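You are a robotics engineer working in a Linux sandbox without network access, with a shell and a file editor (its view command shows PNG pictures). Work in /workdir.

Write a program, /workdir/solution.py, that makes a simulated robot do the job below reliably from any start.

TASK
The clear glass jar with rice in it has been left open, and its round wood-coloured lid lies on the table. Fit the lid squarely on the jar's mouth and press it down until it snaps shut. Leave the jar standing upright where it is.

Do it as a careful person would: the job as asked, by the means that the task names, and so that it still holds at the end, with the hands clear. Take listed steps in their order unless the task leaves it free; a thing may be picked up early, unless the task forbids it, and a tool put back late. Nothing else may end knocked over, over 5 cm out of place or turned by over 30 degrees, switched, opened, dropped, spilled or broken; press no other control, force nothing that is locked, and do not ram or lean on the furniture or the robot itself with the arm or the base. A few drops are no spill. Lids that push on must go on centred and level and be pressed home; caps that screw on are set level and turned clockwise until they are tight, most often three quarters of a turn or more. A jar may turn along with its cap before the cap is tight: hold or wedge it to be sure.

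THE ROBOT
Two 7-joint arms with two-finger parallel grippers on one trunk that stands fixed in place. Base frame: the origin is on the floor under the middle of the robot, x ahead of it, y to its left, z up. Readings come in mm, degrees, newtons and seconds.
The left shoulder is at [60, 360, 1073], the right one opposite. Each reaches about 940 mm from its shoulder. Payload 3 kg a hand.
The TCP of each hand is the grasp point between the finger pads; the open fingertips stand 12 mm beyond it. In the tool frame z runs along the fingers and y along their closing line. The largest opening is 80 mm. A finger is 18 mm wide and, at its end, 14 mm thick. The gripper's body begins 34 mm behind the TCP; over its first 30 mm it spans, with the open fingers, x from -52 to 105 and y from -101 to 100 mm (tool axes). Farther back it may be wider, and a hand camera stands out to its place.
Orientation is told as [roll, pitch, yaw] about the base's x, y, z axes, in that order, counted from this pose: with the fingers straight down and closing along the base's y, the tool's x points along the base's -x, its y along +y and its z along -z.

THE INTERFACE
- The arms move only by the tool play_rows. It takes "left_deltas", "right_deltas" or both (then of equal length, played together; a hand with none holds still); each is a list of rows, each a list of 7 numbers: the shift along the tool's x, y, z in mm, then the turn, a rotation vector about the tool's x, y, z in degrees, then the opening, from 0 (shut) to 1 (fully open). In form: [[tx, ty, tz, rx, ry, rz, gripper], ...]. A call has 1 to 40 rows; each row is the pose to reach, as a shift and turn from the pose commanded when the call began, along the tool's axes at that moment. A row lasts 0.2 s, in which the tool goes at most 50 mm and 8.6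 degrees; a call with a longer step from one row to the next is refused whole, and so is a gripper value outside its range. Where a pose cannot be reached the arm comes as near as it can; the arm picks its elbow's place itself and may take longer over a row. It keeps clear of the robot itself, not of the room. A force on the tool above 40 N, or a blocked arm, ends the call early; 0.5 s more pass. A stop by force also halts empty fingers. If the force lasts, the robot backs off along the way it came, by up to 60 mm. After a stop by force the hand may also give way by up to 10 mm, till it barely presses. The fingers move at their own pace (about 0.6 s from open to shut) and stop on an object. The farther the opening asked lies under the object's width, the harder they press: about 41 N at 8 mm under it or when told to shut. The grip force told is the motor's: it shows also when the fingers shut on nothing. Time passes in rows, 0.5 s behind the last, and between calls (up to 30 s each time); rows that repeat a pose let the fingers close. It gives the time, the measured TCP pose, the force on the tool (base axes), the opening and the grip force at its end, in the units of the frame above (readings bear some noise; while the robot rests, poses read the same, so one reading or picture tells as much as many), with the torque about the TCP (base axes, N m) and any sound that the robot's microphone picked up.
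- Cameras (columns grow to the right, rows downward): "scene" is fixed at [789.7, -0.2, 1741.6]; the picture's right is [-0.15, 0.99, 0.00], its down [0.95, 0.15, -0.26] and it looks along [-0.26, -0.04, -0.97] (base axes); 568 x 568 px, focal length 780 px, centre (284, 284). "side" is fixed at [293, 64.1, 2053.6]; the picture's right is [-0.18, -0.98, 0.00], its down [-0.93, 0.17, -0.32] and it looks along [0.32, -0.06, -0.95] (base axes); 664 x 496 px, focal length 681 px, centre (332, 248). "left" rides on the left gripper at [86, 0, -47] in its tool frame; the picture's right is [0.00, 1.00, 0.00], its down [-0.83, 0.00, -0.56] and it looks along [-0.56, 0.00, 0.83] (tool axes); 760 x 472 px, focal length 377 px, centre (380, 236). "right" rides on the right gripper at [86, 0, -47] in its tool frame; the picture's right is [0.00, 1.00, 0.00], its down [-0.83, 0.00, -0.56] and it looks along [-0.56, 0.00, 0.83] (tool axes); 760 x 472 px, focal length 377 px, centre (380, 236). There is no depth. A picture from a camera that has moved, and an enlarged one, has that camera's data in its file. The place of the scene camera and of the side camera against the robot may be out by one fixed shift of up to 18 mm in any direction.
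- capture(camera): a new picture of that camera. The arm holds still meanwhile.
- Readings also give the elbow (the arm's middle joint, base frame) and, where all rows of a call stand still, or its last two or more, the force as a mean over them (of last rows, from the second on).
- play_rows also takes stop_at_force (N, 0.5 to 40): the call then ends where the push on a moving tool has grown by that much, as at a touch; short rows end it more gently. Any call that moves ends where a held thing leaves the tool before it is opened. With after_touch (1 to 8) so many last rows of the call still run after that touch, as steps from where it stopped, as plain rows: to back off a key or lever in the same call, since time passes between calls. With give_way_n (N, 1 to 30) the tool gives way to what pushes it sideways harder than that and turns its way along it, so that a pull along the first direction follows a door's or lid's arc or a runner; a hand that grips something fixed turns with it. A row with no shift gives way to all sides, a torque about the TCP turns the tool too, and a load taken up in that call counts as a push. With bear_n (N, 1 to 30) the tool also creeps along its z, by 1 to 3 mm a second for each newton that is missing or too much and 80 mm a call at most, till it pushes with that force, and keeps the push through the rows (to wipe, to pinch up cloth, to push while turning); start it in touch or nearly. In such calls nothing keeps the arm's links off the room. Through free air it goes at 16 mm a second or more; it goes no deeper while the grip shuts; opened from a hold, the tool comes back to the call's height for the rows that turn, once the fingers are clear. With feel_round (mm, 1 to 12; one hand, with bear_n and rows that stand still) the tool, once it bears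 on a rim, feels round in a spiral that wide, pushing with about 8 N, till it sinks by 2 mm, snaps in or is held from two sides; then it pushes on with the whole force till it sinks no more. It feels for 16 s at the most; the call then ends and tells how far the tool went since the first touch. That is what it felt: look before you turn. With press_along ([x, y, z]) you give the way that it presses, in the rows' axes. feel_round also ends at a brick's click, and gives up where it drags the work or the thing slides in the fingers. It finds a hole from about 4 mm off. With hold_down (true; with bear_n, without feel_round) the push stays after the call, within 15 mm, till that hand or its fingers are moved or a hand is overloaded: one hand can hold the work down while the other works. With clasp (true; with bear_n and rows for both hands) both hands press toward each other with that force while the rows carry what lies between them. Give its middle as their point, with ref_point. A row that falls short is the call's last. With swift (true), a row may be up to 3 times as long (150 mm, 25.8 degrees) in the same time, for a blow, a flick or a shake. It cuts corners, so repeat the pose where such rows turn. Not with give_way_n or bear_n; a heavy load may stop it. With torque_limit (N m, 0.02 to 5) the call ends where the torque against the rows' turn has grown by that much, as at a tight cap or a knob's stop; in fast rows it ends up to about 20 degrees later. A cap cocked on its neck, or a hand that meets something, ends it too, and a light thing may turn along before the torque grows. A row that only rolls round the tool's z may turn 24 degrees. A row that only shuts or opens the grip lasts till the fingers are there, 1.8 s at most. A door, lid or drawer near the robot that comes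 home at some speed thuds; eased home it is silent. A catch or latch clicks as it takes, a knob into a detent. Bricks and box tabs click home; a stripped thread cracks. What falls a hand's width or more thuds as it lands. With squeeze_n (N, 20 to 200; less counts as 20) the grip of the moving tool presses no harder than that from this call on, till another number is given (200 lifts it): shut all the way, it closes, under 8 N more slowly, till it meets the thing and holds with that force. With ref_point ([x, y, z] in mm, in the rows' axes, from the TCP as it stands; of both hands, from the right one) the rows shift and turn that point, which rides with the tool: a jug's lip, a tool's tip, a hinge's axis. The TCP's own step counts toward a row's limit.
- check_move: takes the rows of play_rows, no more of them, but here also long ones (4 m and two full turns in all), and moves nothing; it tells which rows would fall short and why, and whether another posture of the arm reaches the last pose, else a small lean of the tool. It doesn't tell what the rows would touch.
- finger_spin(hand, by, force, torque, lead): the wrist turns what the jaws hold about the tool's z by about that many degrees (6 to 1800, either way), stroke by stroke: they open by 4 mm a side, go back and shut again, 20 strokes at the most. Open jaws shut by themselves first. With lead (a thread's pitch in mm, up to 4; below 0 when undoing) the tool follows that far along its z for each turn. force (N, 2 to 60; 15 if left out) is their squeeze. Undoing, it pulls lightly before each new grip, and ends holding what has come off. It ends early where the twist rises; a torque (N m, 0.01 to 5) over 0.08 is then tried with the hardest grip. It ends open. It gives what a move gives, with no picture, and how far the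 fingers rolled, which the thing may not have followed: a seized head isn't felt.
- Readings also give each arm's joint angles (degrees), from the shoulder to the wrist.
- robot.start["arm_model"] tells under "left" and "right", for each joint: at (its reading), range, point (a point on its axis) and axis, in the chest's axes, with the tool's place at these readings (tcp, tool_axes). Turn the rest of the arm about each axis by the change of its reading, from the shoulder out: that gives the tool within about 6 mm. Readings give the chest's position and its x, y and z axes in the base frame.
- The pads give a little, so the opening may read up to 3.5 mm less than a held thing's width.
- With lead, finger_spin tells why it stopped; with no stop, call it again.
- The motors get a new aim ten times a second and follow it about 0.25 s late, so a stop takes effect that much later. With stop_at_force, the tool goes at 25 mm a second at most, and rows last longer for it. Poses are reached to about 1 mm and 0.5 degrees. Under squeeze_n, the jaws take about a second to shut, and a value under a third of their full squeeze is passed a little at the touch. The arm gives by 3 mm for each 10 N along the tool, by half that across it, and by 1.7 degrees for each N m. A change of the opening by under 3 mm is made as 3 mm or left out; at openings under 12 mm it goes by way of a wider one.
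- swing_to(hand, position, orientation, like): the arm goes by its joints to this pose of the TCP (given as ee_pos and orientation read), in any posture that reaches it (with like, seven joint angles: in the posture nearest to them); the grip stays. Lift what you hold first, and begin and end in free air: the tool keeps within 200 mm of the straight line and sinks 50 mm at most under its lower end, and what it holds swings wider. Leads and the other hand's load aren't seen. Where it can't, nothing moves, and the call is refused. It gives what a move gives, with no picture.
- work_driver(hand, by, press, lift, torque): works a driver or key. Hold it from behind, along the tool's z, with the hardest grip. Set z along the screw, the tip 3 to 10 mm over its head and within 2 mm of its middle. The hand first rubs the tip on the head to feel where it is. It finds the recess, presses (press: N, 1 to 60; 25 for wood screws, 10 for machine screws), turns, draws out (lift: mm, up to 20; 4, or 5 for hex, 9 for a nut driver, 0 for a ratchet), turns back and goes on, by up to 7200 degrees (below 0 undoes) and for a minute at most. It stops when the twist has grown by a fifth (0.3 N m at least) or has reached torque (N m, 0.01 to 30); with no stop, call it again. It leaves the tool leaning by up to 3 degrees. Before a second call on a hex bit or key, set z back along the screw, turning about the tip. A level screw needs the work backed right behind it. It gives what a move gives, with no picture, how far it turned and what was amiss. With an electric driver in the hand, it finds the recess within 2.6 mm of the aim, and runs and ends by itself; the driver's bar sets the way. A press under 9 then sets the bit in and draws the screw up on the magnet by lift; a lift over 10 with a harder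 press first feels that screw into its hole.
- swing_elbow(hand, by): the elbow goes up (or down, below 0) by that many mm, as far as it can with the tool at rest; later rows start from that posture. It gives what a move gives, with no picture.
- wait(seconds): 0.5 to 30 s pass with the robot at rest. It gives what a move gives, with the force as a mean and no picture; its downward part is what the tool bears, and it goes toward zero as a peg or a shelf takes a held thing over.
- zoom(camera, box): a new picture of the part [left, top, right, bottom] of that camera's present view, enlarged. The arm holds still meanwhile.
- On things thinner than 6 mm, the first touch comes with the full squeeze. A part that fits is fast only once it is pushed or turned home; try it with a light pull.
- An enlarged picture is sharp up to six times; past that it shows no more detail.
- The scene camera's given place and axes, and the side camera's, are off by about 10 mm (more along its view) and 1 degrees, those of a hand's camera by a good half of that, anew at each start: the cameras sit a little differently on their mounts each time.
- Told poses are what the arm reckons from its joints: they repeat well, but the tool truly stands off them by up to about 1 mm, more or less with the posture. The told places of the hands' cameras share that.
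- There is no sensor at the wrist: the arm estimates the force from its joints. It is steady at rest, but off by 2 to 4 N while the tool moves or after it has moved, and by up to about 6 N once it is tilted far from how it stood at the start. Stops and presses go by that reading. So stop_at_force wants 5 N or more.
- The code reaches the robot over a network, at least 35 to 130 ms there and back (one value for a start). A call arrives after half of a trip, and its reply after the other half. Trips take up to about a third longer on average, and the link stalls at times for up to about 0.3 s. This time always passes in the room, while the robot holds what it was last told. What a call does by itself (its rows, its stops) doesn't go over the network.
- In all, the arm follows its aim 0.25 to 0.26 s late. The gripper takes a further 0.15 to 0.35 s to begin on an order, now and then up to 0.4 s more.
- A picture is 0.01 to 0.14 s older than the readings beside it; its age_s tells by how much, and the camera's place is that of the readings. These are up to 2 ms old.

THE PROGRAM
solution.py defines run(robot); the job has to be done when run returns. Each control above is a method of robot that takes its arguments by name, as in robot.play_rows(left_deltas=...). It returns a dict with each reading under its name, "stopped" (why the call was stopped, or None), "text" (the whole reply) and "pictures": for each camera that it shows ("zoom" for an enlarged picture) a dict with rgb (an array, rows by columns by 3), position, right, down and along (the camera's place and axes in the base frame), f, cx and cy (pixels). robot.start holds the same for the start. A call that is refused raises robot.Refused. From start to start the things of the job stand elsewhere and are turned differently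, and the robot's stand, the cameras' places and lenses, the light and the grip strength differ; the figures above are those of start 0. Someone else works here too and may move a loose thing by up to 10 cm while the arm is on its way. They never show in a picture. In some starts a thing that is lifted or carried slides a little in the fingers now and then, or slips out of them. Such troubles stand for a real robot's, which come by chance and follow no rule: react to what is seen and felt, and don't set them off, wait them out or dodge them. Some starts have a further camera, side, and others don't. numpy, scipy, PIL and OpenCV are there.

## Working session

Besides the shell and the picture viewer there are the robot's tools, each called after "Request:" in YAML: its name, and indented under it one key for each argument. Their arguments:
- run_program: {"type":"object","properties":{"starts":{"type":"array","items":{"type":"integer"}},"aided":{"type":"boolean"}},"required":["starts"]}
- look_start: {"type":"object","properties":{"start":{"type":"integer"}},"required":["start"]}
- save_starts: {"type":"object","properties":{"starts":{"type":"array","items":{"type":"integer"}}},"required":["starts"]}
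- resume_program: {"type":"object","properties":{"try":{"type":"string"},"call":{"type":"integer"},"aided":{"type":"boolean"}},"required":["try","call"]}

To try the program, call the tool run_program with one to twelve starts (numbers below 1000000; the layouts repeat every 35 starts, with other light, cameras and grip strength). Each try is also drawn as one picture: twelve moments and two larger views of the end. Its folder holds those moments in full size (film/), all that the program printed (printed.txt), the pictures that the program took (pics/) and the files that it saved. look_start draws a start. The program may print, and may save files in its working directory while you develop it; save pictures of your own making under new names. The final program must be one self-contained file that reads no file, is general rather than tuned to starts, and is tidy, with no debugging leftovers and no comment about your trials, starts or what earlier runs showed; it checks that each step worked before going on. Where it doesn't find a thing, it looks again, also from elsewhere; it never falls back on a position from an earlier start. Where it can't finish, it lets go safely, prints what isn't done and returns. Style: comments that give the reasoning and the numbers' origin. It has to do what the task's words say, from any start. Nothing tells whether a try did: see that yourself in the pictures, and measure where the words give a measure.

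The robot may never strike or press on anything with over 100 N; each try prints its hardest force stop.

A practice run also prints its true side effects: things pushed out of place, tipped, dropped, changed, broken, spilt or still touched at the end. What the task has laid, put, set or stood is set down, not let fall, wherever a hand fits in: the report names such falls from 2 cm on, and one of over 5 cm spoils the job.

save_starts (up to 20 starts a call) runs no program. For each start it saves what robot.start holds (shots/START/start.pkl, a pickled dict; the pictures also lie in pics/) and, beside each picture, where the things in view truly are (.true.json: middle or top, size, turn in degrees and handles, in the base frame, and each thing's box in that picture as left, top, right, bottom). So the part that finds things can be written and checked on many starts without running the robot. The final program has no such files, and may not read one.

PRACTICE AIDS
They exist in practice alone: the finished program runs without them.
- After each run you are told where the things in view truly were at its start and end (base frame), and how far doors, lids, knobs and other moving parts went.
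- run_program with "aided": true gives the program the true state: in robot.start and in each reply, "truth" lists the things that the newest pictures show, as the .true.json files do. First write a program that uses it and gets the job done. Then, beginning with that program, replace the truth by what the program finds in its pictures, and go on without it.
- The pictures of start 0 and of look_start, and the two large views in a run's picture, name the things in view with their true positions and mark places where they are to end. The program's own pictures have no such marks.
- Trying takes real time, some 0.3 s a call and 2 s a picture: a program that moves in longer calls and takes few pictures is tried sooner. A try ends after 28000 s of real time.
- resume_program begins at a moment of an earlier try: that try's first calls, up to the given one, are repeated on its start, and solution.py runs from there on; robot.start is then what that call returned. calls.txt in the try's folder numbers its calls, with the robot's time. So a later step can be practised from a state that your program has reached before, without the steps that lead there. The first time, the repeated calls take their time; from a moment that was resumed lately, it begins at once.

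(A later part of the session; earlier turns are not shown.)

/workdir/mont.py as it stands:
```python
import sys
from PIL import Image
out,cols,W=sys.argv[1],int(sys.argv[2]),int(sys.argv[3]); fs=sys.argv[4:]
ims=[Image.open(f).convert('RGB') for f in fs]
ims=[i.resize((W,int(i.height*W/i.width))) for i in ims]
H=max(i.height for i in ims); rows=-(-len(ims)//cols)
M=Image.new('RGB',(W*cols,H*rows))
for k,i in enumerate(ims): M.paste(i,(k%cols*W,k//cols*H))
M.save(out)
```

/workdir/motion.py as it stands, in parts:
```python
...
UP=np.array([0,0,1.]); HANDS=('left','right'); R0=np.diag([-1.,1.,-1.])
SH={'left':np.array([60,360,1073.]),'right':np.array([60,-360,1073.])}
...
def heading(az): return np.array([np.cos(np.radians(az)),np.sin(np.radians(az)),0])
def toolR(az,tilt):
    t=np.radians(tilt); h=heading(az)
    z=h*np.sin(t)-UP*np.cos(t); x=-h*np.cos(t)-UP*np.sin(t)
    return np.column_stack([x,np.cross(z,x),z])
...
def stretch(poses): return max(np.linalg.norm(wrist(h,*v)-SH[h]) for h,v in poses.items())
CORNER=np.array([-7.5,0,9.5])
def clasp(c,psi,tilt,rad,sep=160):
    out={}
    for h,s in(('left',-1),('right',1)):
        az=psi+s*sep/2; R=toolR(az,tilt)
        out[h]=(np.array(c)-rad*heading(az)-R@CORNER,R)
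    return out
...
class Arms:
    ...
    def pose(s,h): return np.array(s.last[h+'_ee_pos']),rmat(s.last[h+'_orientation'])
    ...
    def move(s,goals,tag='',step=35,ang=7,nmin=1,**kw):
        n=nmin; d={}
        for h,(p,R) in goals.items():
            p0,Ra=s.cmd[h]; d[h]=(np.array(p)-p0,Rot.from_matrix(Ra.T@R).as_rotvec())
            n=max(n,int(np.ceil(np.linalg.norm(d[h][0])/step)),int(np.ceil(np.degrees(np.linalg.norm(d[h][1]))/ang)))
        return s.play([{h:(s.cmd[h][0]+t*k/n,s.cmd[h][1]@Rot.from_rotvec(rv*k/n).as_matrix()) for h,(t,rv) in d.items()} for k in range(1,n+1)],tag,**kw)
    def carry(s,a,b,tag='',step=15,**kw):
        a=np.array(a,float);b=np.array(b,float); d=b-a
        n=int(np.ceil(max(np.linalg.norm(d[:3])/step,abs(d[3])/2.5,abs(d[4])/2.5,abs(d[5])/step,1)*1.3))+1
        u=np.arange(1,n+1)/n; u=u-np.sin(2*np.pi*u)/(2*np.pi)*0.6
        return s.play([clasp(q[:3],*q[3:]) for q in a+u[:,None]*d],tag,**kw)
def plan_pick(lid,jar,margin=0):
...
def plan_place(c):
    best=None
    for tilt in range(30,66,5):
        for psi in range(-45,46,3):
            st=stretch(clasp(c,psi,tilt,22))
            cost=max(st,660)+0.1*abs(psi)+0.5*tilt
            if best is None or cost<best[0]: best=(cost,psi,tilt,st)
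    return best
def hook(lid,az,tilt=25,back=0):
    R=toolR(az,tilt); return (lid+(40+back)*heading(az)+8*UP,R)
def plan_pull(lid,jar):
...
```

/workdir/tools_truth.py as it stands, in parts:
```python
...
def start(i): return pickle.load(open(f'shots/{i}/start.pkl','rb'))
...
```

```bash
cd /workdir; grep -E 'touch|above 40|40 N' runs/008_start14/log.txt | cut -c1-420; grep -E 'lift' runs/008_start14/log.txt | sed -n 7p
sed -i 's/CORNER=np.array(\[-7.5,0,9.5\])/CORNER=np.array([-9,0,12.])/' motion.py
cat > collect.py <<'E'
DATA=[]
def snap(robot,a,tag,cams=HANDS):
    for c in cams:
        r=robot.capture(camera=c); p=dict(r['pictures'][c])
        a.T.update({t['name']:t for t in r['truth']})
        DATA.append(dict(tag=tag,cam=c,pic=p,poses={h:a.pose(h) for h in HANDS},gap={h:a.last[h+'_finger_gap'] for h in HANDS},lid=a.T['lid'],jar=a.T['glass storage jar']))
    return np.array(a.T['lid']['centre'])+[0,0,3.5],np.array([*a.T['glass storage jar']['centre'][:2],964.])
def run(robot):
    try: run2(robot)
    finally: pickle.dump(DATA,open('data.pkl','wb'))
def run2(robot):
    a=Arms(robot); a.T={t['name']:t for t in robot.start['truth']}
    if 'lid' not in a.T: return
    lid,jar=snap(robot,a,'start')
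    mid=(lid+jar)/2
    a.move({h:(np.array([mid[0]-110,mid[1]+s*190,1020]),toolR(-35*s,-15)) for h,s in(('left',1),('right',-1))},'station')
    lid,jar=snap(robot,a,'station')
    for attempt in range(3):
        pk=plan_pick(lid,jar)
        if pk: break
        _,h,az,dist=plan_pull(lid,jar)
        a.gap[h]=60
        p,R=hook(lid,az,back=25)
        a.move({h:(np.r_[p[:2]-60*heading(az)[:2],1040],R),'left':(np.array([520,260,1100.]),R0)},'over')
        a.move({h:(p+30*UP,R)},'down')
        snap(robot,a,'hook',(h,))
        a.move({h:(p,R)},'down',step=10)
        a.move({h:(p-(dist+17)*heading(az),R)},'pull',step=10)
        a.move({h:(a.cmd[h][0]+8*heading(az),R)},'off',step=10)
        a.move({h:(np.r_[a.cmd[h][0][:2],1040],R)},'up')
        lid,jar=snap(robot,a,'pulled',(h,))
    psi=pk[1]
    a.gap={h:76 for h in HANDS}
    a.move(clasp(lid+190*UP,psi,30,100),'over')
    lid,jar=snap(robot,a,'hover')
    a.move(clasp(lid+190*UP,psi,30,45),'over')
    a.move(clasp(lid+35*UP,psi,30,45),'down')
    lid,jar=snap(robot,a,'low')
    a.move(clasp(lid,psi,30,42),'down',step=10)
    a.move(clasp(lid,psi,30,24),'squeeze',step=3)
    q=[*(lid+15*UP),psi,30,24]
    a.carry([*lid,psi,30,24],q,'lift',step=5)
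    snap(robot,a,'lifted')
    q2=[*lid[:2],1000,psi,30,24]
    a.carry(q,q2,'lift'); q=q2
    _,psi2,t2,st=plan_place(jar+36*UP)
    q2=[*(jar+32*UP),psi2,t2,24]
    a.carry(q,q2,'carry'); q=q2
    l2,jar=snap(robot,a,'above')
    q2=[*(np.array(q[:3])+jar+9*UP-l2),*q[3:]]
    a.carry(q,q2,'lower',step=4); q=q2
    snap(robot,a,'in')
    for k in range(3):
        if a.move(clasp(q[:3],psi2,t2,45),'open',step=3): break
    a.move(clasp(np.array(q[:3])+10*UP,psi2,t2,70),'away')
    snap(robot,a,'released')
    a.move(clasp(np.array(q[:3])+50*UP,psi2,t2,110),'away')
    h='left'; a.gap[h]=0
    d=jar-SH[h]; az=np.degrees(np.arctan2(d[1],d[0]))
    for t in range(0,40,5):
        R=toolR(az,t)
        if stretch({h:(jar+60*UP,R)})<690: break
    a.move({'right':(jar+40*UP-150*heading(60),toolR(60,40))},'away')
    a.move({h:(jar+50*UP,R)},'over')
    a.move({h:(jar+12*UP,R)},'press',step=3)
    a.move({h:(jar+80*UP,R)},'up')
    snap(robot,a,'pressed',('right',))
    pic=DATA[-1]['pic']; d=jar-pic['position']; u=pic['cx']+pic['f']*d@pic['right']/(d@pic['along']); v=pic['cy']+pic['f']*d@pic['down']/(d@pic['along'])
    robot.zoom(camera='right',box=[int(u-95),int(v-55),int(u+95),int(v+55)])
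E
cat motion.py collect.py > solution.py
```

```text
  7.5 touch    l e[0.4,0.2,9.5] a[0.1,-0.2,0.2] F[-6.7,3.1,15.7] g76.2/0.1 [('gla',705,161,882,0),('lid',700,-170,813,0)] 
 10.6 touch    r e[0.2,0.2,9.8] a[0.2,0.0,0.0] F[-6.9,-0.2,22.5] g75.2/0.0 [('gla',705,161,882,0),('lid',700,-170,813,0)] 
 12.5 down     l e[-0.1,0.5,0.9] a[0.1,-0.0,0.2] F[1.4,0.0,-0.6] g75.9/0.0 r e[-0.5,-1.5,0.9] a[-0.0,0.1,0.2] F[1.1,0.0,1.4] g75.9/0.1 [('gla',705,161,882,0),('lid',700,-170,813,0)] {'stops so far': '1, the hardest at 40 N', 'stopped in row 1 (right hand)': 'the force on the tool passed its limit at 40 N (the readings are from after the stop); the commanded pose is now the measured one'}
 14.3 squeeze  l e[0.0,4.3,0.6] a[0.0,0.3,0.1] F[-4.4,10.6,0.0] g77.5/3.9 r e[2.6,-6.4,0.6] a[0.6,0.4,0.7] F[4.0,-10.0,0.9] g77.5/3.5 [('gla',705,161,882,0),('lid',702,-170,813,1)] {'stops so far': '1, the hardest at 40 N'}
 15.6 lift     l e[0.6,4.2,-0.8] a[0.1,0.3,-0.0] F[-3.2,9.9,-2.5] g77.5/3.6 r e[2.5,-5.7,1.4] a[0.5,0.3,0.7] F[6.2,-9.2,0.9] g77.5/4.1 [('gla',705,161,882,0),('lid',702,-170,823,1)] {'stops so far': '1, the hardest at 40 N'}
 37.6 lift     l e[-0.1,4.0,0.4] a[-0.0,0.3,0.0] F[-3.0,8.5,1.0] g77.9/3.5 r e[2.2,-5.6,1.4] a[0.5,0.3,0.8] F[6.8,-8.3,2.1] g77.5/3.6 [('gla',705,161,882,0),('lid',702,-170,814,0)] {'stops so far': '1, the hardest at 40 N'}
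 39.2 open     l e[3.3,-8.2,0.9] a[0.1,0.1,0.2] F[-0.4,1.2,-1.5] g75.9/0.1 r e[-0.3,10.9,0.8] a[0.0,-0.0,-0.1] F[2.1,-1.7,1.2] g75.9/0.1 [('gla',705,161,882,0),('lid',700,-168,813,0)] {'stops so far': '1, the hardest at 40 N', 'stopped in row 5 (left hand)': 'the held thing left the tool; the commanded pose is now the measured one'}
 40.5 open     l e[0.4,-0.8,0.7] a[0.1,-0.1,0.2] F[1.1,-1.7,-1.0] g76.2/0.1 r e[0.2,1.6,0.8] a[0.0,-0.1,-0.3] F[0.1,2.1,4.7] g75.9/0.0 [('gla',705,161,882,0),('lid',700,-168,813,0)] {'stops so far': '1, the hardest at 40 N'}
 41.4 down     l e[0.3,-0.2,-1.1] a[0.2,0.1,0.2] F[0.0,0.4,-1.7] g75.9/0.1 r e[0.4,0.1,-0.4] a[-0.0,0.0,-0.1] F[0.7,-1.4,1.8] g75.9/0.1 [('gla',705,161,882,0),('lid',700,-168,813,0)] {'stops so far': '1, the hardest at 40 N'}
 43.2 squeeze  l e[0.5,3.7,-1.4] a[0.1,0.4,-0.0] F[-4.9,12.7,-1.4] g77.9/4.3 r e[2.9,-6.5,0.7] a[0.7,0.3,0.5] F[6.3,-10.7,1.2] g77.5/4.1 [('gla',705,161,882,0),('lid',702,-168,814,1)] {'stops so far': '1, the hardest at 40 N'}
 44.6 lift     l e[0.3,3.9,-1.7] a[0.1,0.4,-0.1] F[-2.7,10.1,-4.4] g77.9/3.9 r e[2.8,-5.7,0.7] a[0.5,0.3,0.4] F[5.5,-12.7,0.1] g77.9/4.3 [('gla',705,161,882,0),('lid',702,-168,824,1)] {'stops so far': '1, the hardest at 40 N'}
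 66.5 lift     l e[0.1,2.7,-0.3] a[0.0,0.2,0.1] F[-2.3,8.2,-0.2] g77.5/3.5 r e[2.5,-4.9,0.8] a[0.5,0.2,0.3] F[4.2,-8.3,0.5] g77.9/4.7 [('gla',705,161,882,0),('lid',702,-168,817,3)] {'stops so far': '1, the hardest at 40 N'}
 67.7 open     l e[3.8,-9.8,-0.7] a[0.1,-0.0,0.2] F[1.4,0.1,-2.4] g76.2/0.3 r e[-0.1,10.7,-0.3] a[0.0,-0.0,-0.1] F[1.5,0.5,0.3] g75.9/0.1 [('gla',705,161,882,0),('lid',700,-166,814,2)] {'stops so far': '1, the hardest at 40 N', 'stopped in row 4 (right hand)': 'the held thing left the tool; the commanded pose is now the measured one'}
 69.1 open     l e[-0.1,0.0,0.3] a[0.1,-0.0,0.2] F[1.7,0.1,-0.7] g75.9/0.2 r e[-0.6,0.4,-0.3] a[0.0,-0.0,-0.1] F[1.7,-0.2,2.7] g75.9/0.0 [('gla',705,161,882,0),('lid',699,-165,813,0)] {'stops so far': '1, the hardest at 40 N'}
 70.0 down     l e[-0.1,-0.0,0.0] a[0.1,0.1,0.2] F[0.6,-0.5,-1.0] g75.9/0.1 r e[-0.1,-0.1,-0.3] a[0.0,-0.0,0.0] F[0.3,-0.2,1.3] g75.9/0.1 [('gla',705,161,882,0),('lid',699,-165,813,0)] {'stops so far': '1, the hardest at 40 N'}
 71.7 squeeze  l e[0.1,5.0,-0.4] a[0.2,0.3,-0.1] F[-5.4,13.2,1.3] g77.5/3.7 r e[2.8,-7.3,0.6] a[0.6,0.3,0.6] F[6.7,-12.4,3.2] g77.5/3.6 [('gla',705,161,882,0),('lid',702,-165,813,0)] {'stops so far': '1, the hardest at 40 N'}
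 73.1 lift     l e[0.1,4.7,-1.8] a[-0.0,0.4,-0.3] F[-4.6,11.7,-4.7] g77.9/4.3 r e[2.9,-7.2,1.5] a[0.7,0.3,0.6] F[6.7,-11.7,2.4] g77.9/4.5 [('gla',705,161,882,0),('lid',702,-166,822,2)] {'stops so far': '1, the hardest at 40 N'}
 95.1 lift     l e[0.1,4.3,-0.3] a[-0.2,0.3,-0.2] F[-3.2,11.8,1.1] g78.2/5.0 r e[2.8,-7.3,1.4] a[0.6,0.3,0.7] F[7.2,-10.1,2.3] g78.2/4.8 [('gla',705,161,882,0),('lid',702,-166,813,1)] {'stops so far': '1, the hardest at 40 N'}
 96.6 open     l e[2.7,-7.1,0.7] a[-0.1,-0.0,0.0] F[0.6,-1.2,-3.0] g75.9/0.1 r e[0.2,7.6,-0.2] a[-0.0,0.0,-0.1] F[2.8,1.0,2.4] g75.9/0.2 [('gla',705,161,882,0),('lid',698,-164,813,0)] {'stops so far': '1, the hardest at 40 N', 'stopped in row 5 (right hand)': 'the held thing left the tool; the commanded pose is now the measured one'}
 97.8 open     l e[-0.2,0.0,0.0] a[-0.1,-0.0,0.0] F[1.8,-0.5,-2.0] g75.9/0.1 r e[0.2,-0.1,0.0] a[0.0,-0.0,-0.1] F[0.8,0.2,1.7] g75.9/0.2 [('gla',705,161,882,0),('lid',698,-164,813,0)] {'stops so far': '1, the hardest at 40 N'}
 98.6 down     l e[0.1,0.5,-0.1] a[-0.1,-0.0,0.0] F[0.1,2.3,-2.3] g75.9/0.1 r e[-0.3,-0.3,-0.3] a[0.0,-0.0,-0.1] F[1.7,-1.0,0.6] g75.9/0.1 [('gla',705,161,882,0),('lid',698,-164,813,0)] {'stops so far': '1, the hardest at 40 N'}
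100.4 squeeze  l e[0.0,4.9,-0.6] a[-0.0,0.3,-0.1] F[-6.2,12.3,-2.4] g77.5/3.8 r e[3.0,-7.4,1.0] a[0.6,0.3,0.6] F[7.4,-11.2,1.9] g77.9/4.3 [('gla',705,161,882,0),('lid',701,-165,813,1)] {'stops so far': '1, the hardest at 40 N'}
101.8 lift     l e[0.1,4.6,-2.3] a[-0.0,0.4,-0.3] F[-5.3,13.3,-3.9] g77.9/4.4 r e[3.2,-7.1,0.9] a[0.8,0.3,0.7] F[6.1,-12.2,0.9] g77.9/5.0 [('gla',705,161,882,0),('lid',701,-165,822,2)] {'stops so far': '1, the hardest at 40 N'}
123.8 lift     l e[0.3,4.2,-0.6] a[-0.2,0.3,-0.2] F[-6.5,13.0,1.0] g77.9/4.4 r e[3.2,-7.4,1.8] a[0.7,0.3,0.7] F[6.3,-11.2,1.9] g78.2/4.9 [('gla',705,161,882,0),('lid',701,-165,814,1)] {'stops so far': '1, the hardest at 40 N'}
125.0 open     l e[2.5,-6.8,0.1] a[-0.1,-0.0,0.0] F[-0.3,-0.5,-1.0] g75.9/0.1 r e[0.2,7.5,0.2] a[0.0,-0.0,-0.1] F[0.6,-1.5,2.3] g75.9/0.2 [('gla',705,161,882,0),('lid',697,-163,813,0)] {'stops so far': '1, the hardest at 40 N', 'stopped in row 5 (right hand)': 'the held thing left the tool; the commanded pose is now the measured one'}
126.2 open     l e[-0.3,0.3,0.5] a[-0.1,-0.0,0.0] F[2.2,-0.7,-1.2] g75.9/0.0 r e[-0.1,-0.2,-0.1] a[-0.0,0.0,-0.1] F[1.2,0.1,2.0] g75.9/0.1 [('gla',705,161,882,0),('lid',697,-163,813,0)] {'stops so far': '1, the hardest at 40 N'}
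127.0 down     l e[0.1,0.4,0.3] a[-0.1,-0.0,0.0] F[1.3,1.4,-2.1] g75.9/0.1 r e[0.1,0.2,0.1] a[0.0,-0.0,-0.1] F[2.2,-0.6,-0.1] g75.9/0.0 [('gla',705,161,882,0),('lid',697,-163,813,0)] {'stops so far': '1, the hardest at 40 N'}
128.8 squeeze  l e[-0.3,5.0,-0.2] a[-0.1,0.3,-0.2] F[-4.2,14.4,-0.6] g77.5/2.5 r e[2.9,-7.5,0.5] a[0.6,0.3,0.6] F[7.2,-11.4,1.1] g77.5/3.8 [('gla',705,161,882,0),('lid',699,-164,813,0)] {'stops so far': '1, the hardest at 40 N'}
130.2 lift     l e[0.1,4.6,-2.0] a[-0.1,0.4,-0.3] F[-4.0,12.4,-2.8] g77.5/3.8 r e[3.1,-7.5,0.9] a[0.8,0.3,0.7] F[6.3,-12.0,0.8] g77.9/4.4 [('gla',705,161,882,0),('lid',700,-164,822,2)] {'stops so far': '1, the hardest at 40 N'}
152.2 lift     l e[-0.1,4.5,-0.3] a[-0.2,0.3,-0.3] F[-4.6,12.2,-0.3] g77.9/4.3 r e[2.9,-7.5,1.9] a[0.7,0.3,0.7] F[5.8,-12.1,1.5] g77.9/3.9 [('gla',705,161,882,0),('lid',700,-164,813,1)] {'stops so far': '1, the hardest at 40 N'}
153.5 open     l e[2.6,-6.5,-0.2] a[-0.1,-0.0,0.0] F[0.3,-1.4,-1.9] g75.9/0.0 r e[0.1,7.9,0.3] a[0.0,-0.0,-0.1] F[1.0,-0.6,1.9] g75.9/0.1 [('gla',705,161,882,0),('lid',697,-162,813,0)] {'stops so far': '1, the hardest at 40 N', 'stopped in row 5 (right hand)': 'the held thing left the tool; the commanded pose is now the measured one'}
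154.7 open     l e[-0.3,-0.4,0.8] a[-0.1,-0.0,0.0] F[1.4,-0.7,-0.6] g75.9/0.1 r e[-0.1,-0.2,0.0] a[-0.0,0.0,-0.1] F[0.9,-1.9,2.1] g75.9/0.0 [('gla',705,161,882,0),('lid',697,-162,813,0)] {'stops so far': '1, the hardest at 40 N'}
155.6 down     l e[-0.5,0.2,0.2] a[-0.1,-0.0,0.0] F[0.0,-0.7,-1.6] g75.9/0.1 r e[0.0,-0.3,0.3] a[0.0,-0.0,-0.1] F[-0.9,-0.4,1.5] g75.9/0.1 [('gla',705,161,882,0),('lid',697,-162,813,0)] {'stops so far': '1, the hardest at 40 N'}
157.3 squeeze  l e[-0.2,4.7,-0.4] a[-0.1,0.3,-0.3] F[-4.8,13.5,-2.2] g77.5/3.8 r e[2.9,-7.4,1.5] a[0.7,0.3,0.6] F[5.8,-11.0,0.4] g77.5/4.3 [('gla',705,161,882,0),('lid',700,-163,813,1)] {'stops so far': '1, the hardest at 40 N'}
158.7 lift     l e[-0.2,4.4,-2.1] a[-0.1,0.4,-0.3] F[-3.2,11.9,-3.9] g77.9/4.2 r e[2.9,-7.3,1.7] a[0.8,0.3,0.6] F[5.8,-11.6,1.0] g77.9/4.6 [('gla',705,161,882,0),('lid',700,-163,822,2)] {'stops so far': '1, the hardest at 40 N'}
180.7 lift     l e[-0.2,4.1,-0.2] a[-0.2,0.3,-0.2] F[-2.8,11.6,-0.5] g77.9/4.6 r e[2.8,-7.8,1.6] a[0.7,0.3,0.8] F[6.9,-11.4,1.4] g78.2/4.6 [('gla',705,161,882,0),('lid',699,-163,813,1)] {'stops so far': '1, the hardest at 40 N'}
182.2 open     l e[2.5,-7.4,0.0] a[-0.1,-0.0,0.0] F[1.7,0.9,-2.7] g75.9/0.1 r e[-0.3,7.6,-0.3] a[-0.0,0.0,-0.1] F[1.1,0.2,0.6] g75.9/0.0 [('gla',705,161,882,0),('lid',697,-161,813,0)] {'stops so far': '1, the hardest at 40 N', 'stopped in row 5 (right hand)': 'the held thing left the tool; the commanded pose is now the measured one'}
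183.4 open     l e[0.0,-0.3,0.7] a[-0.1,-0.0,0.0] F[-0.9,-2.4,-2.4] g75.9/0.1 r e[-0.2,-0.2,0.3] a[0.0,-0.0,-0.1] F[2.8,0.9,1.3] g75.9/0.0 [('gla',705,161,882,0),('lid',697,-161,813,0)] {'stops so far': '1, the hardest at 40 N'}
184.3 down     l e[-0.3,-0.2,-0.4] a[-0.1,-0.0,0.0] F[-0.8,0.1,-1.2] g75.9/0.0 r e[-0.1,-0.4,0.3] a[0.0,-0.0,-0.1] F[0.8,-1.2,0.8] g75.9/0.0 [('gla',705,161,882,0),('lid',697,-161,813,0)] {'stops so far': '1, the hardest at 40 N'}
186.1 squeeze  l e[0.0,5.1,-0.6] a[-0.1,0.3,-0.3] F[-5.1,12.6,-0.1] g77.5/3.7 r e[3.1,-7.1,1.1] a[0.6,0.3,0.6] F[5.8,-12.6,1.7] g77.5/3.8 [('gla',705,161,882,0),('lid',700,-161,813,0)] {'stops so far': '1, the hardest at 40 N'}
187.4 lift     l e[0.1,4.9,-1.8] a[-0.0,0.4,-0.4] F[-3.6,12.0,-2.6] g77.9/4.3 r e[3.0,-7.1,1.9] a[0.8,0.3,0.6] F[5.9,-12.7,0.7] g77.9/4.1 [('gla',705,161,882,0),('lid',700,-162,823,2)] {'stops so far': '1, the hardest at 40 N'}
209.4 lift     l e[0.2,4.7,-0.5] a[-0.2,0.3,-0.3] F[-3.8,11.3,1.1] g77.9/4.6 r e[3.0,-6.9,1.8] a[0.7,0.3,0.8] F[6.8,-11.9,1.0] g78.2/5.0 [('gla',705,161,882,0),('lid',700,-162,813,1)] {'stops so far': '1, the hardest at 40 N'}
210.8 open     l e[2.2,-6.3,0.0] a[-0.1,-0.0,0.0] F[-0.1,-0.1,-1.0] g75.9/0.0 r e[0.0,6.9,0.6] a[-0.0,0.0,-0.1] F[1.4,-0.2,1.5] g75.9/0.1 [('gla',705,161,882,0),('lid',697,-160,813,0)] {'stops so far': '1, the hardest at 40 N', 'stopped in row 5 (left hand)': 'the held thing left the tool; the commanded pose is now the measured one'}
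212.0 open     l e[0.5,0.3,0.0] a[-0.1,-0.0,0.0] F[1.2,0.6,-0.9] g75.9/0.2 r e[-0.1,0.6,0.0] a[-0.0,0.0,-0.1] F[1.3,0.6,2.0] g75.9/0.1 [('gla',705,161,882,0),('lid',697,-160,813,0)] {'stops so far': '1, the hardest at 40 N'}
101.8 lift     l e[0.1,4.6,-2.3] a[-0.0,0.4,-0.3] F[-5.3,13.3,-3.9] g77.9/4.4 r e[3.2,-7.1,0.9] a[0.8,0.3,0.7] F[6.1,-12.2,0.9] g77.9/5.0 [('gla',705,161,882,0),('lid',701,-165,822,2)] {'stops so far': '1, the hardest at 40 N'}
```

Request:
run_program:
  starts: [18,19,20,21,22,23,39,40,47,67,68,69]
  aided: true

```text
start 18: the program ran to its end; ended at 41 s after 36 calls; force stops 0; side effects: none; picture: runs/009_start18/film.png
truly, at the start (base frame, mm): glass storage jar middle [654.0, 173.0, 882.0], turned 20.0 degrees; lid middle [700.0, -120.0, 813.0], turned -90.0 degrees
truly, at the end (base frame, mm): glass storage jar middle [654.0, 173.0, 882.0], turned 20.0 degrees; lid middle [654.0, 173.0, 967.0], turned -120.0 degrees; egg middle [899.0, 458.0, 834.0], turned -167.0 degrees

start 19: the program ran to its end; ended at 39 s after 36 calls; force stops 0; side effects: none; picture: runs/009_start19/film.png
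truly, at the start (base frame, mm): glass storage jar middle [797.0, 100.0, 882.0], turned 59.0 degrees; lid middle [750.0, -120.0, 813.0], turned -90.0 degrees
truly, at the end (base frame, mm): glass storage jar middle [797.0, 100.0, 882.0], turned 59.0 degrees; lid middle [797.0, 100.0, 967.0], turned -127.0 degrees; large foam sheet middle [1099.0, 148.0, 807.0], turned -90.0 degrees; brown mushroom middle [1125.0, 153.0, 833.0], turned -90.0 degrees; egg middle [949.0, 458.0, 834.0], turned -167.0 degrees

start 20: the program ran to its end; ended at 50 s after 44 calls; force stops 0; side effects: none; picture: runs/009_start20/film.png
truly, at the start (base frame, mm): glass storage jar middle [735.0, -13.0, 882.0], turned 77.0 degrees; lid middle [700.0, -170.0, 813.0], turned -90.0 degrees
truly, at the end (base frame, mm): glass storage jar middle [735.0, -13.0, 882.0], turned 77.0 degrees; lid middle [735.0, -13.0, 967.0], turned -132.0 degrees; large foam sheet middle [1049.0, 97.0, 807.0], turned -90.0 degrees; brown mushroom middle [1075.0, 103.0, 833.0], turned -90.0 degrees

start 21: the program ran to its end; ended at 53 s after 44 calls; force stops 0; side effects: none; picture: runs/009_start21/film.png
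truly, at the start (base frame, mm): glass storage jar middle [734.0, 213.0, 882.0], turned 108.0 degrees; lid middle [800.0, -120.0, 813.0], turned -90.0 degrees
truly, at the end (base frame, mm): glass storage jar middle [734.0, 213.0, 882.0], turned 108.0 degrees; lid middle [734.0, 213.0, 967.0], turned -142.0 degrees; egg middle [999.0, 458.0, 834.0], turned -167.0 degrees

start 22: the program ran to its end; ended at 50 s after 44 calls; force stops 0; side effects: none; picture: runs/009_start22/film.png
truly, at the start (base frame, mm): glass storage jar middle [647.0, 111.0, 882.0], turned 178.0 degrees; lid middle [750.0, -120.0, 813.0], turned -90.0 degrees
truly, at the end (base frame, mm): glass storage jar middle [647.0, 111.0, 882.0], turned 178.0 degrees; lid middle [647.0, 111.0, 967.0], turned -133.0 degrees

start 23: the program ran to its end; ended at 40 s after 36 calls; force stops 0; side effects: none; picture: runs/009_start23/film.png
truly, at the start (base frame, mm): glass storage jar middle [694.0, 214.0, 882.0], turned 116.0 degrees; lid middle [750.0, -70.0, 813.0], turned -90.0 degrees
truly, at the end (base frame, mm): glass storage jar middle [694.0, 214.0, 882.0], turned 116.0 degrees; lid middle [694.0, 214.0, 967.0], turned -118.0 degrees; egg middle [949.0, 507.0, 834.0], turned -167.0 degrees

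start 39: the program ran to its end; ended at 54 s after 44 calls; force stops 0; side effects: none; picture: runs/009_start39/film.png
truly, at the start (base frame, mm): glass storage jar middle [841.0, 161.0, 882.0], turned -68.0 degrees; lid middle [800.0, -120.0, 813.0], turned -90.0 degrees
truly, at the end (base frame, mm): glass storage jar middle [841.0, 161.0, 882.0], turned -68.0 degrees; lid middle [841.0, 161.0, 967.0], turned -114.0 degrees; large foam sheet middle [1149.0, 148.0, 807.0], turned -90.0 degrees; brown mushroom middle [1175.0, 153.0, 833.0], turned -90.0 degrees; egg middle [999.0, 458.0, 834.0], turned -167.0 degrees

start 40: the program ran to its end; ended at 54 s after 44 calls; force stops 0; side effects: none; picture: runs/009_start40/film.png
truly, at the start (base frame, mm): glass storage jar middle [604.0, 103.0, 882.0], turned -114.0 degrees; lid middle [700.0, -70.0, 813.0], turned -90.0 degrees
truly, at the end (base frame, mm): glass storage jar middle [604.0, 103.0, 882.0], turned -114.0 degrees; lid middle [604.0, 103.0, 967.0], turned -128.0 degrees
truly, parts that move: left soft finger tip turns from 0 (shut) to 40 (open) degrees: -0 at the start, -0 to -0 on the way, -0 at the end; left soft finger upper link turns from 0 (shut) to 40 (open) degrees: -0.1 at the start, -0.1 to -0.1 on the way, -0.1 at the end; left soft finger lower link turns from 0 (shut) to 40 (open) degrees: -0.1 at the start, -0.1 to -0.1 on the way, -0.1 at the end; left soft finger root turns from 0 (shut) to 40 (open) degrees: -0.2 at the start, -0.2 to -0.2 on the way, -0.2 at the end

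start 47: the program ran to its end; ended at 54 s after 44 calls; force stops 0; side effects: none; picture: runs/009_start47/film.png
truly, at the start (base frame, mm): glass storage jar middle [769.0, 10.0, 882.0], turned -67.0 degrees; lid middle [800.0, -170.0, 813.0], turned -90.0 degrees
truly, at the end (base frame, mm): glass storage jar middle [769.0, 10.0, 882.0], turned -66.0 degrees; lid middle [769.0, 10.0, 967.0], turned -131.0 degrees

start 67: the program ran to its end; ended at 40 s after 36 calls; force stops 0; side effects: none; picture: runs/009_start67/film.png
truly, at the start (base frame, mm): glass storage jar middle [806.0, 30.0, 882.0], turned 10.0 degrees; lid middle [750.0, -170.0, 813.0], turned -90.0 degrees
truly, at the end (base frame, mm): glass storage jar middle [806.0, 30.0, 882.0], turned 10.0 degrees; lid middle [806.0, 30.0, 967.0], turned -128.0 degrees; large foam sheet middle [1099.0, 97.0, 807.0], turned -90.0 degrees; brown mushroom middle [1125.0, 103.0, 833.0], turned -90.0 degrees

start 68: the program ran to its end; ended at 43 s after 36 calls; force stops 0; side effects: none; picture: runs/009_start68/film.png
truly, at the start (base frame, mm): glass storage jar middle [795.0, 128.0, 882.0], turned -159.0 degrees; lid middle [750.0, -170.0, 813.0], turned -90.0 degrees
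truly, at the end (base frame, mm): glass storage jar middle [795.0, 128.0, 882.0], turned -159.0 degrees; lid middle [795.0, 128.0, 967.0], turned -128.0 degrees; egg middle [949.0, 407.0, 834.0], turned -167.0 degrees; large foam sheet middle [1099.0, 97.0, 807.0], turned -90.0 degrees; brown mushroom middle [1125.0, 103.0, 833.0], turned -90.0 degrees

start 69: the program ran to its end; ended at 0 s after 0 calls; force stops 0; side effects: none; picture: runs/009_start69/film.png
truly, at the start (base frame, mm): glass storage jar middle [738.0, 37.0, 882.0], turned -134.0 degrees
truly, at the end (base frame, mm): glass storage jar middle [738.0, 37.0, 882.0], turned -134.0 degrees
```

```bash
cd /workdir; mkdir -p data; for d in runs/009_*; do n=${d##*start}; [ $n != 69 ] && cp $d/data.pkl data/$n.pkl; done; python3 - <<'E'
import pickle,numpy as np,cv2
ims=[]
for n,tags in((19,['station','hover','low','lifted','above','in','released']),(39,['above','in']),(40,['above'])):
    for d in pickle.load(open(f'data/{n}.pkl','rb')):
        if d['tag'] in tags:
            im=cv2.resize(d['pic']['rgb'],(475,295),interpolation=cv2.INTER_AREA); cv2.putText(im,f"{n} {d['tag']} {d['cam']} f{d['pic']['f']}",(5,15),0,.5,(0,255,0)); ims.append(im)
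cv2.imwrite('pics/a.png',np.vstack([np.hstack(ims[i:i+4]) for i in range(0,20,4)])[...,::-1])
E
python3 mont.py pics/b.png 3 500 runs/009_start{18,19,20,21,22,23}/pics/*zoom.png
```

```text
(no output)
```

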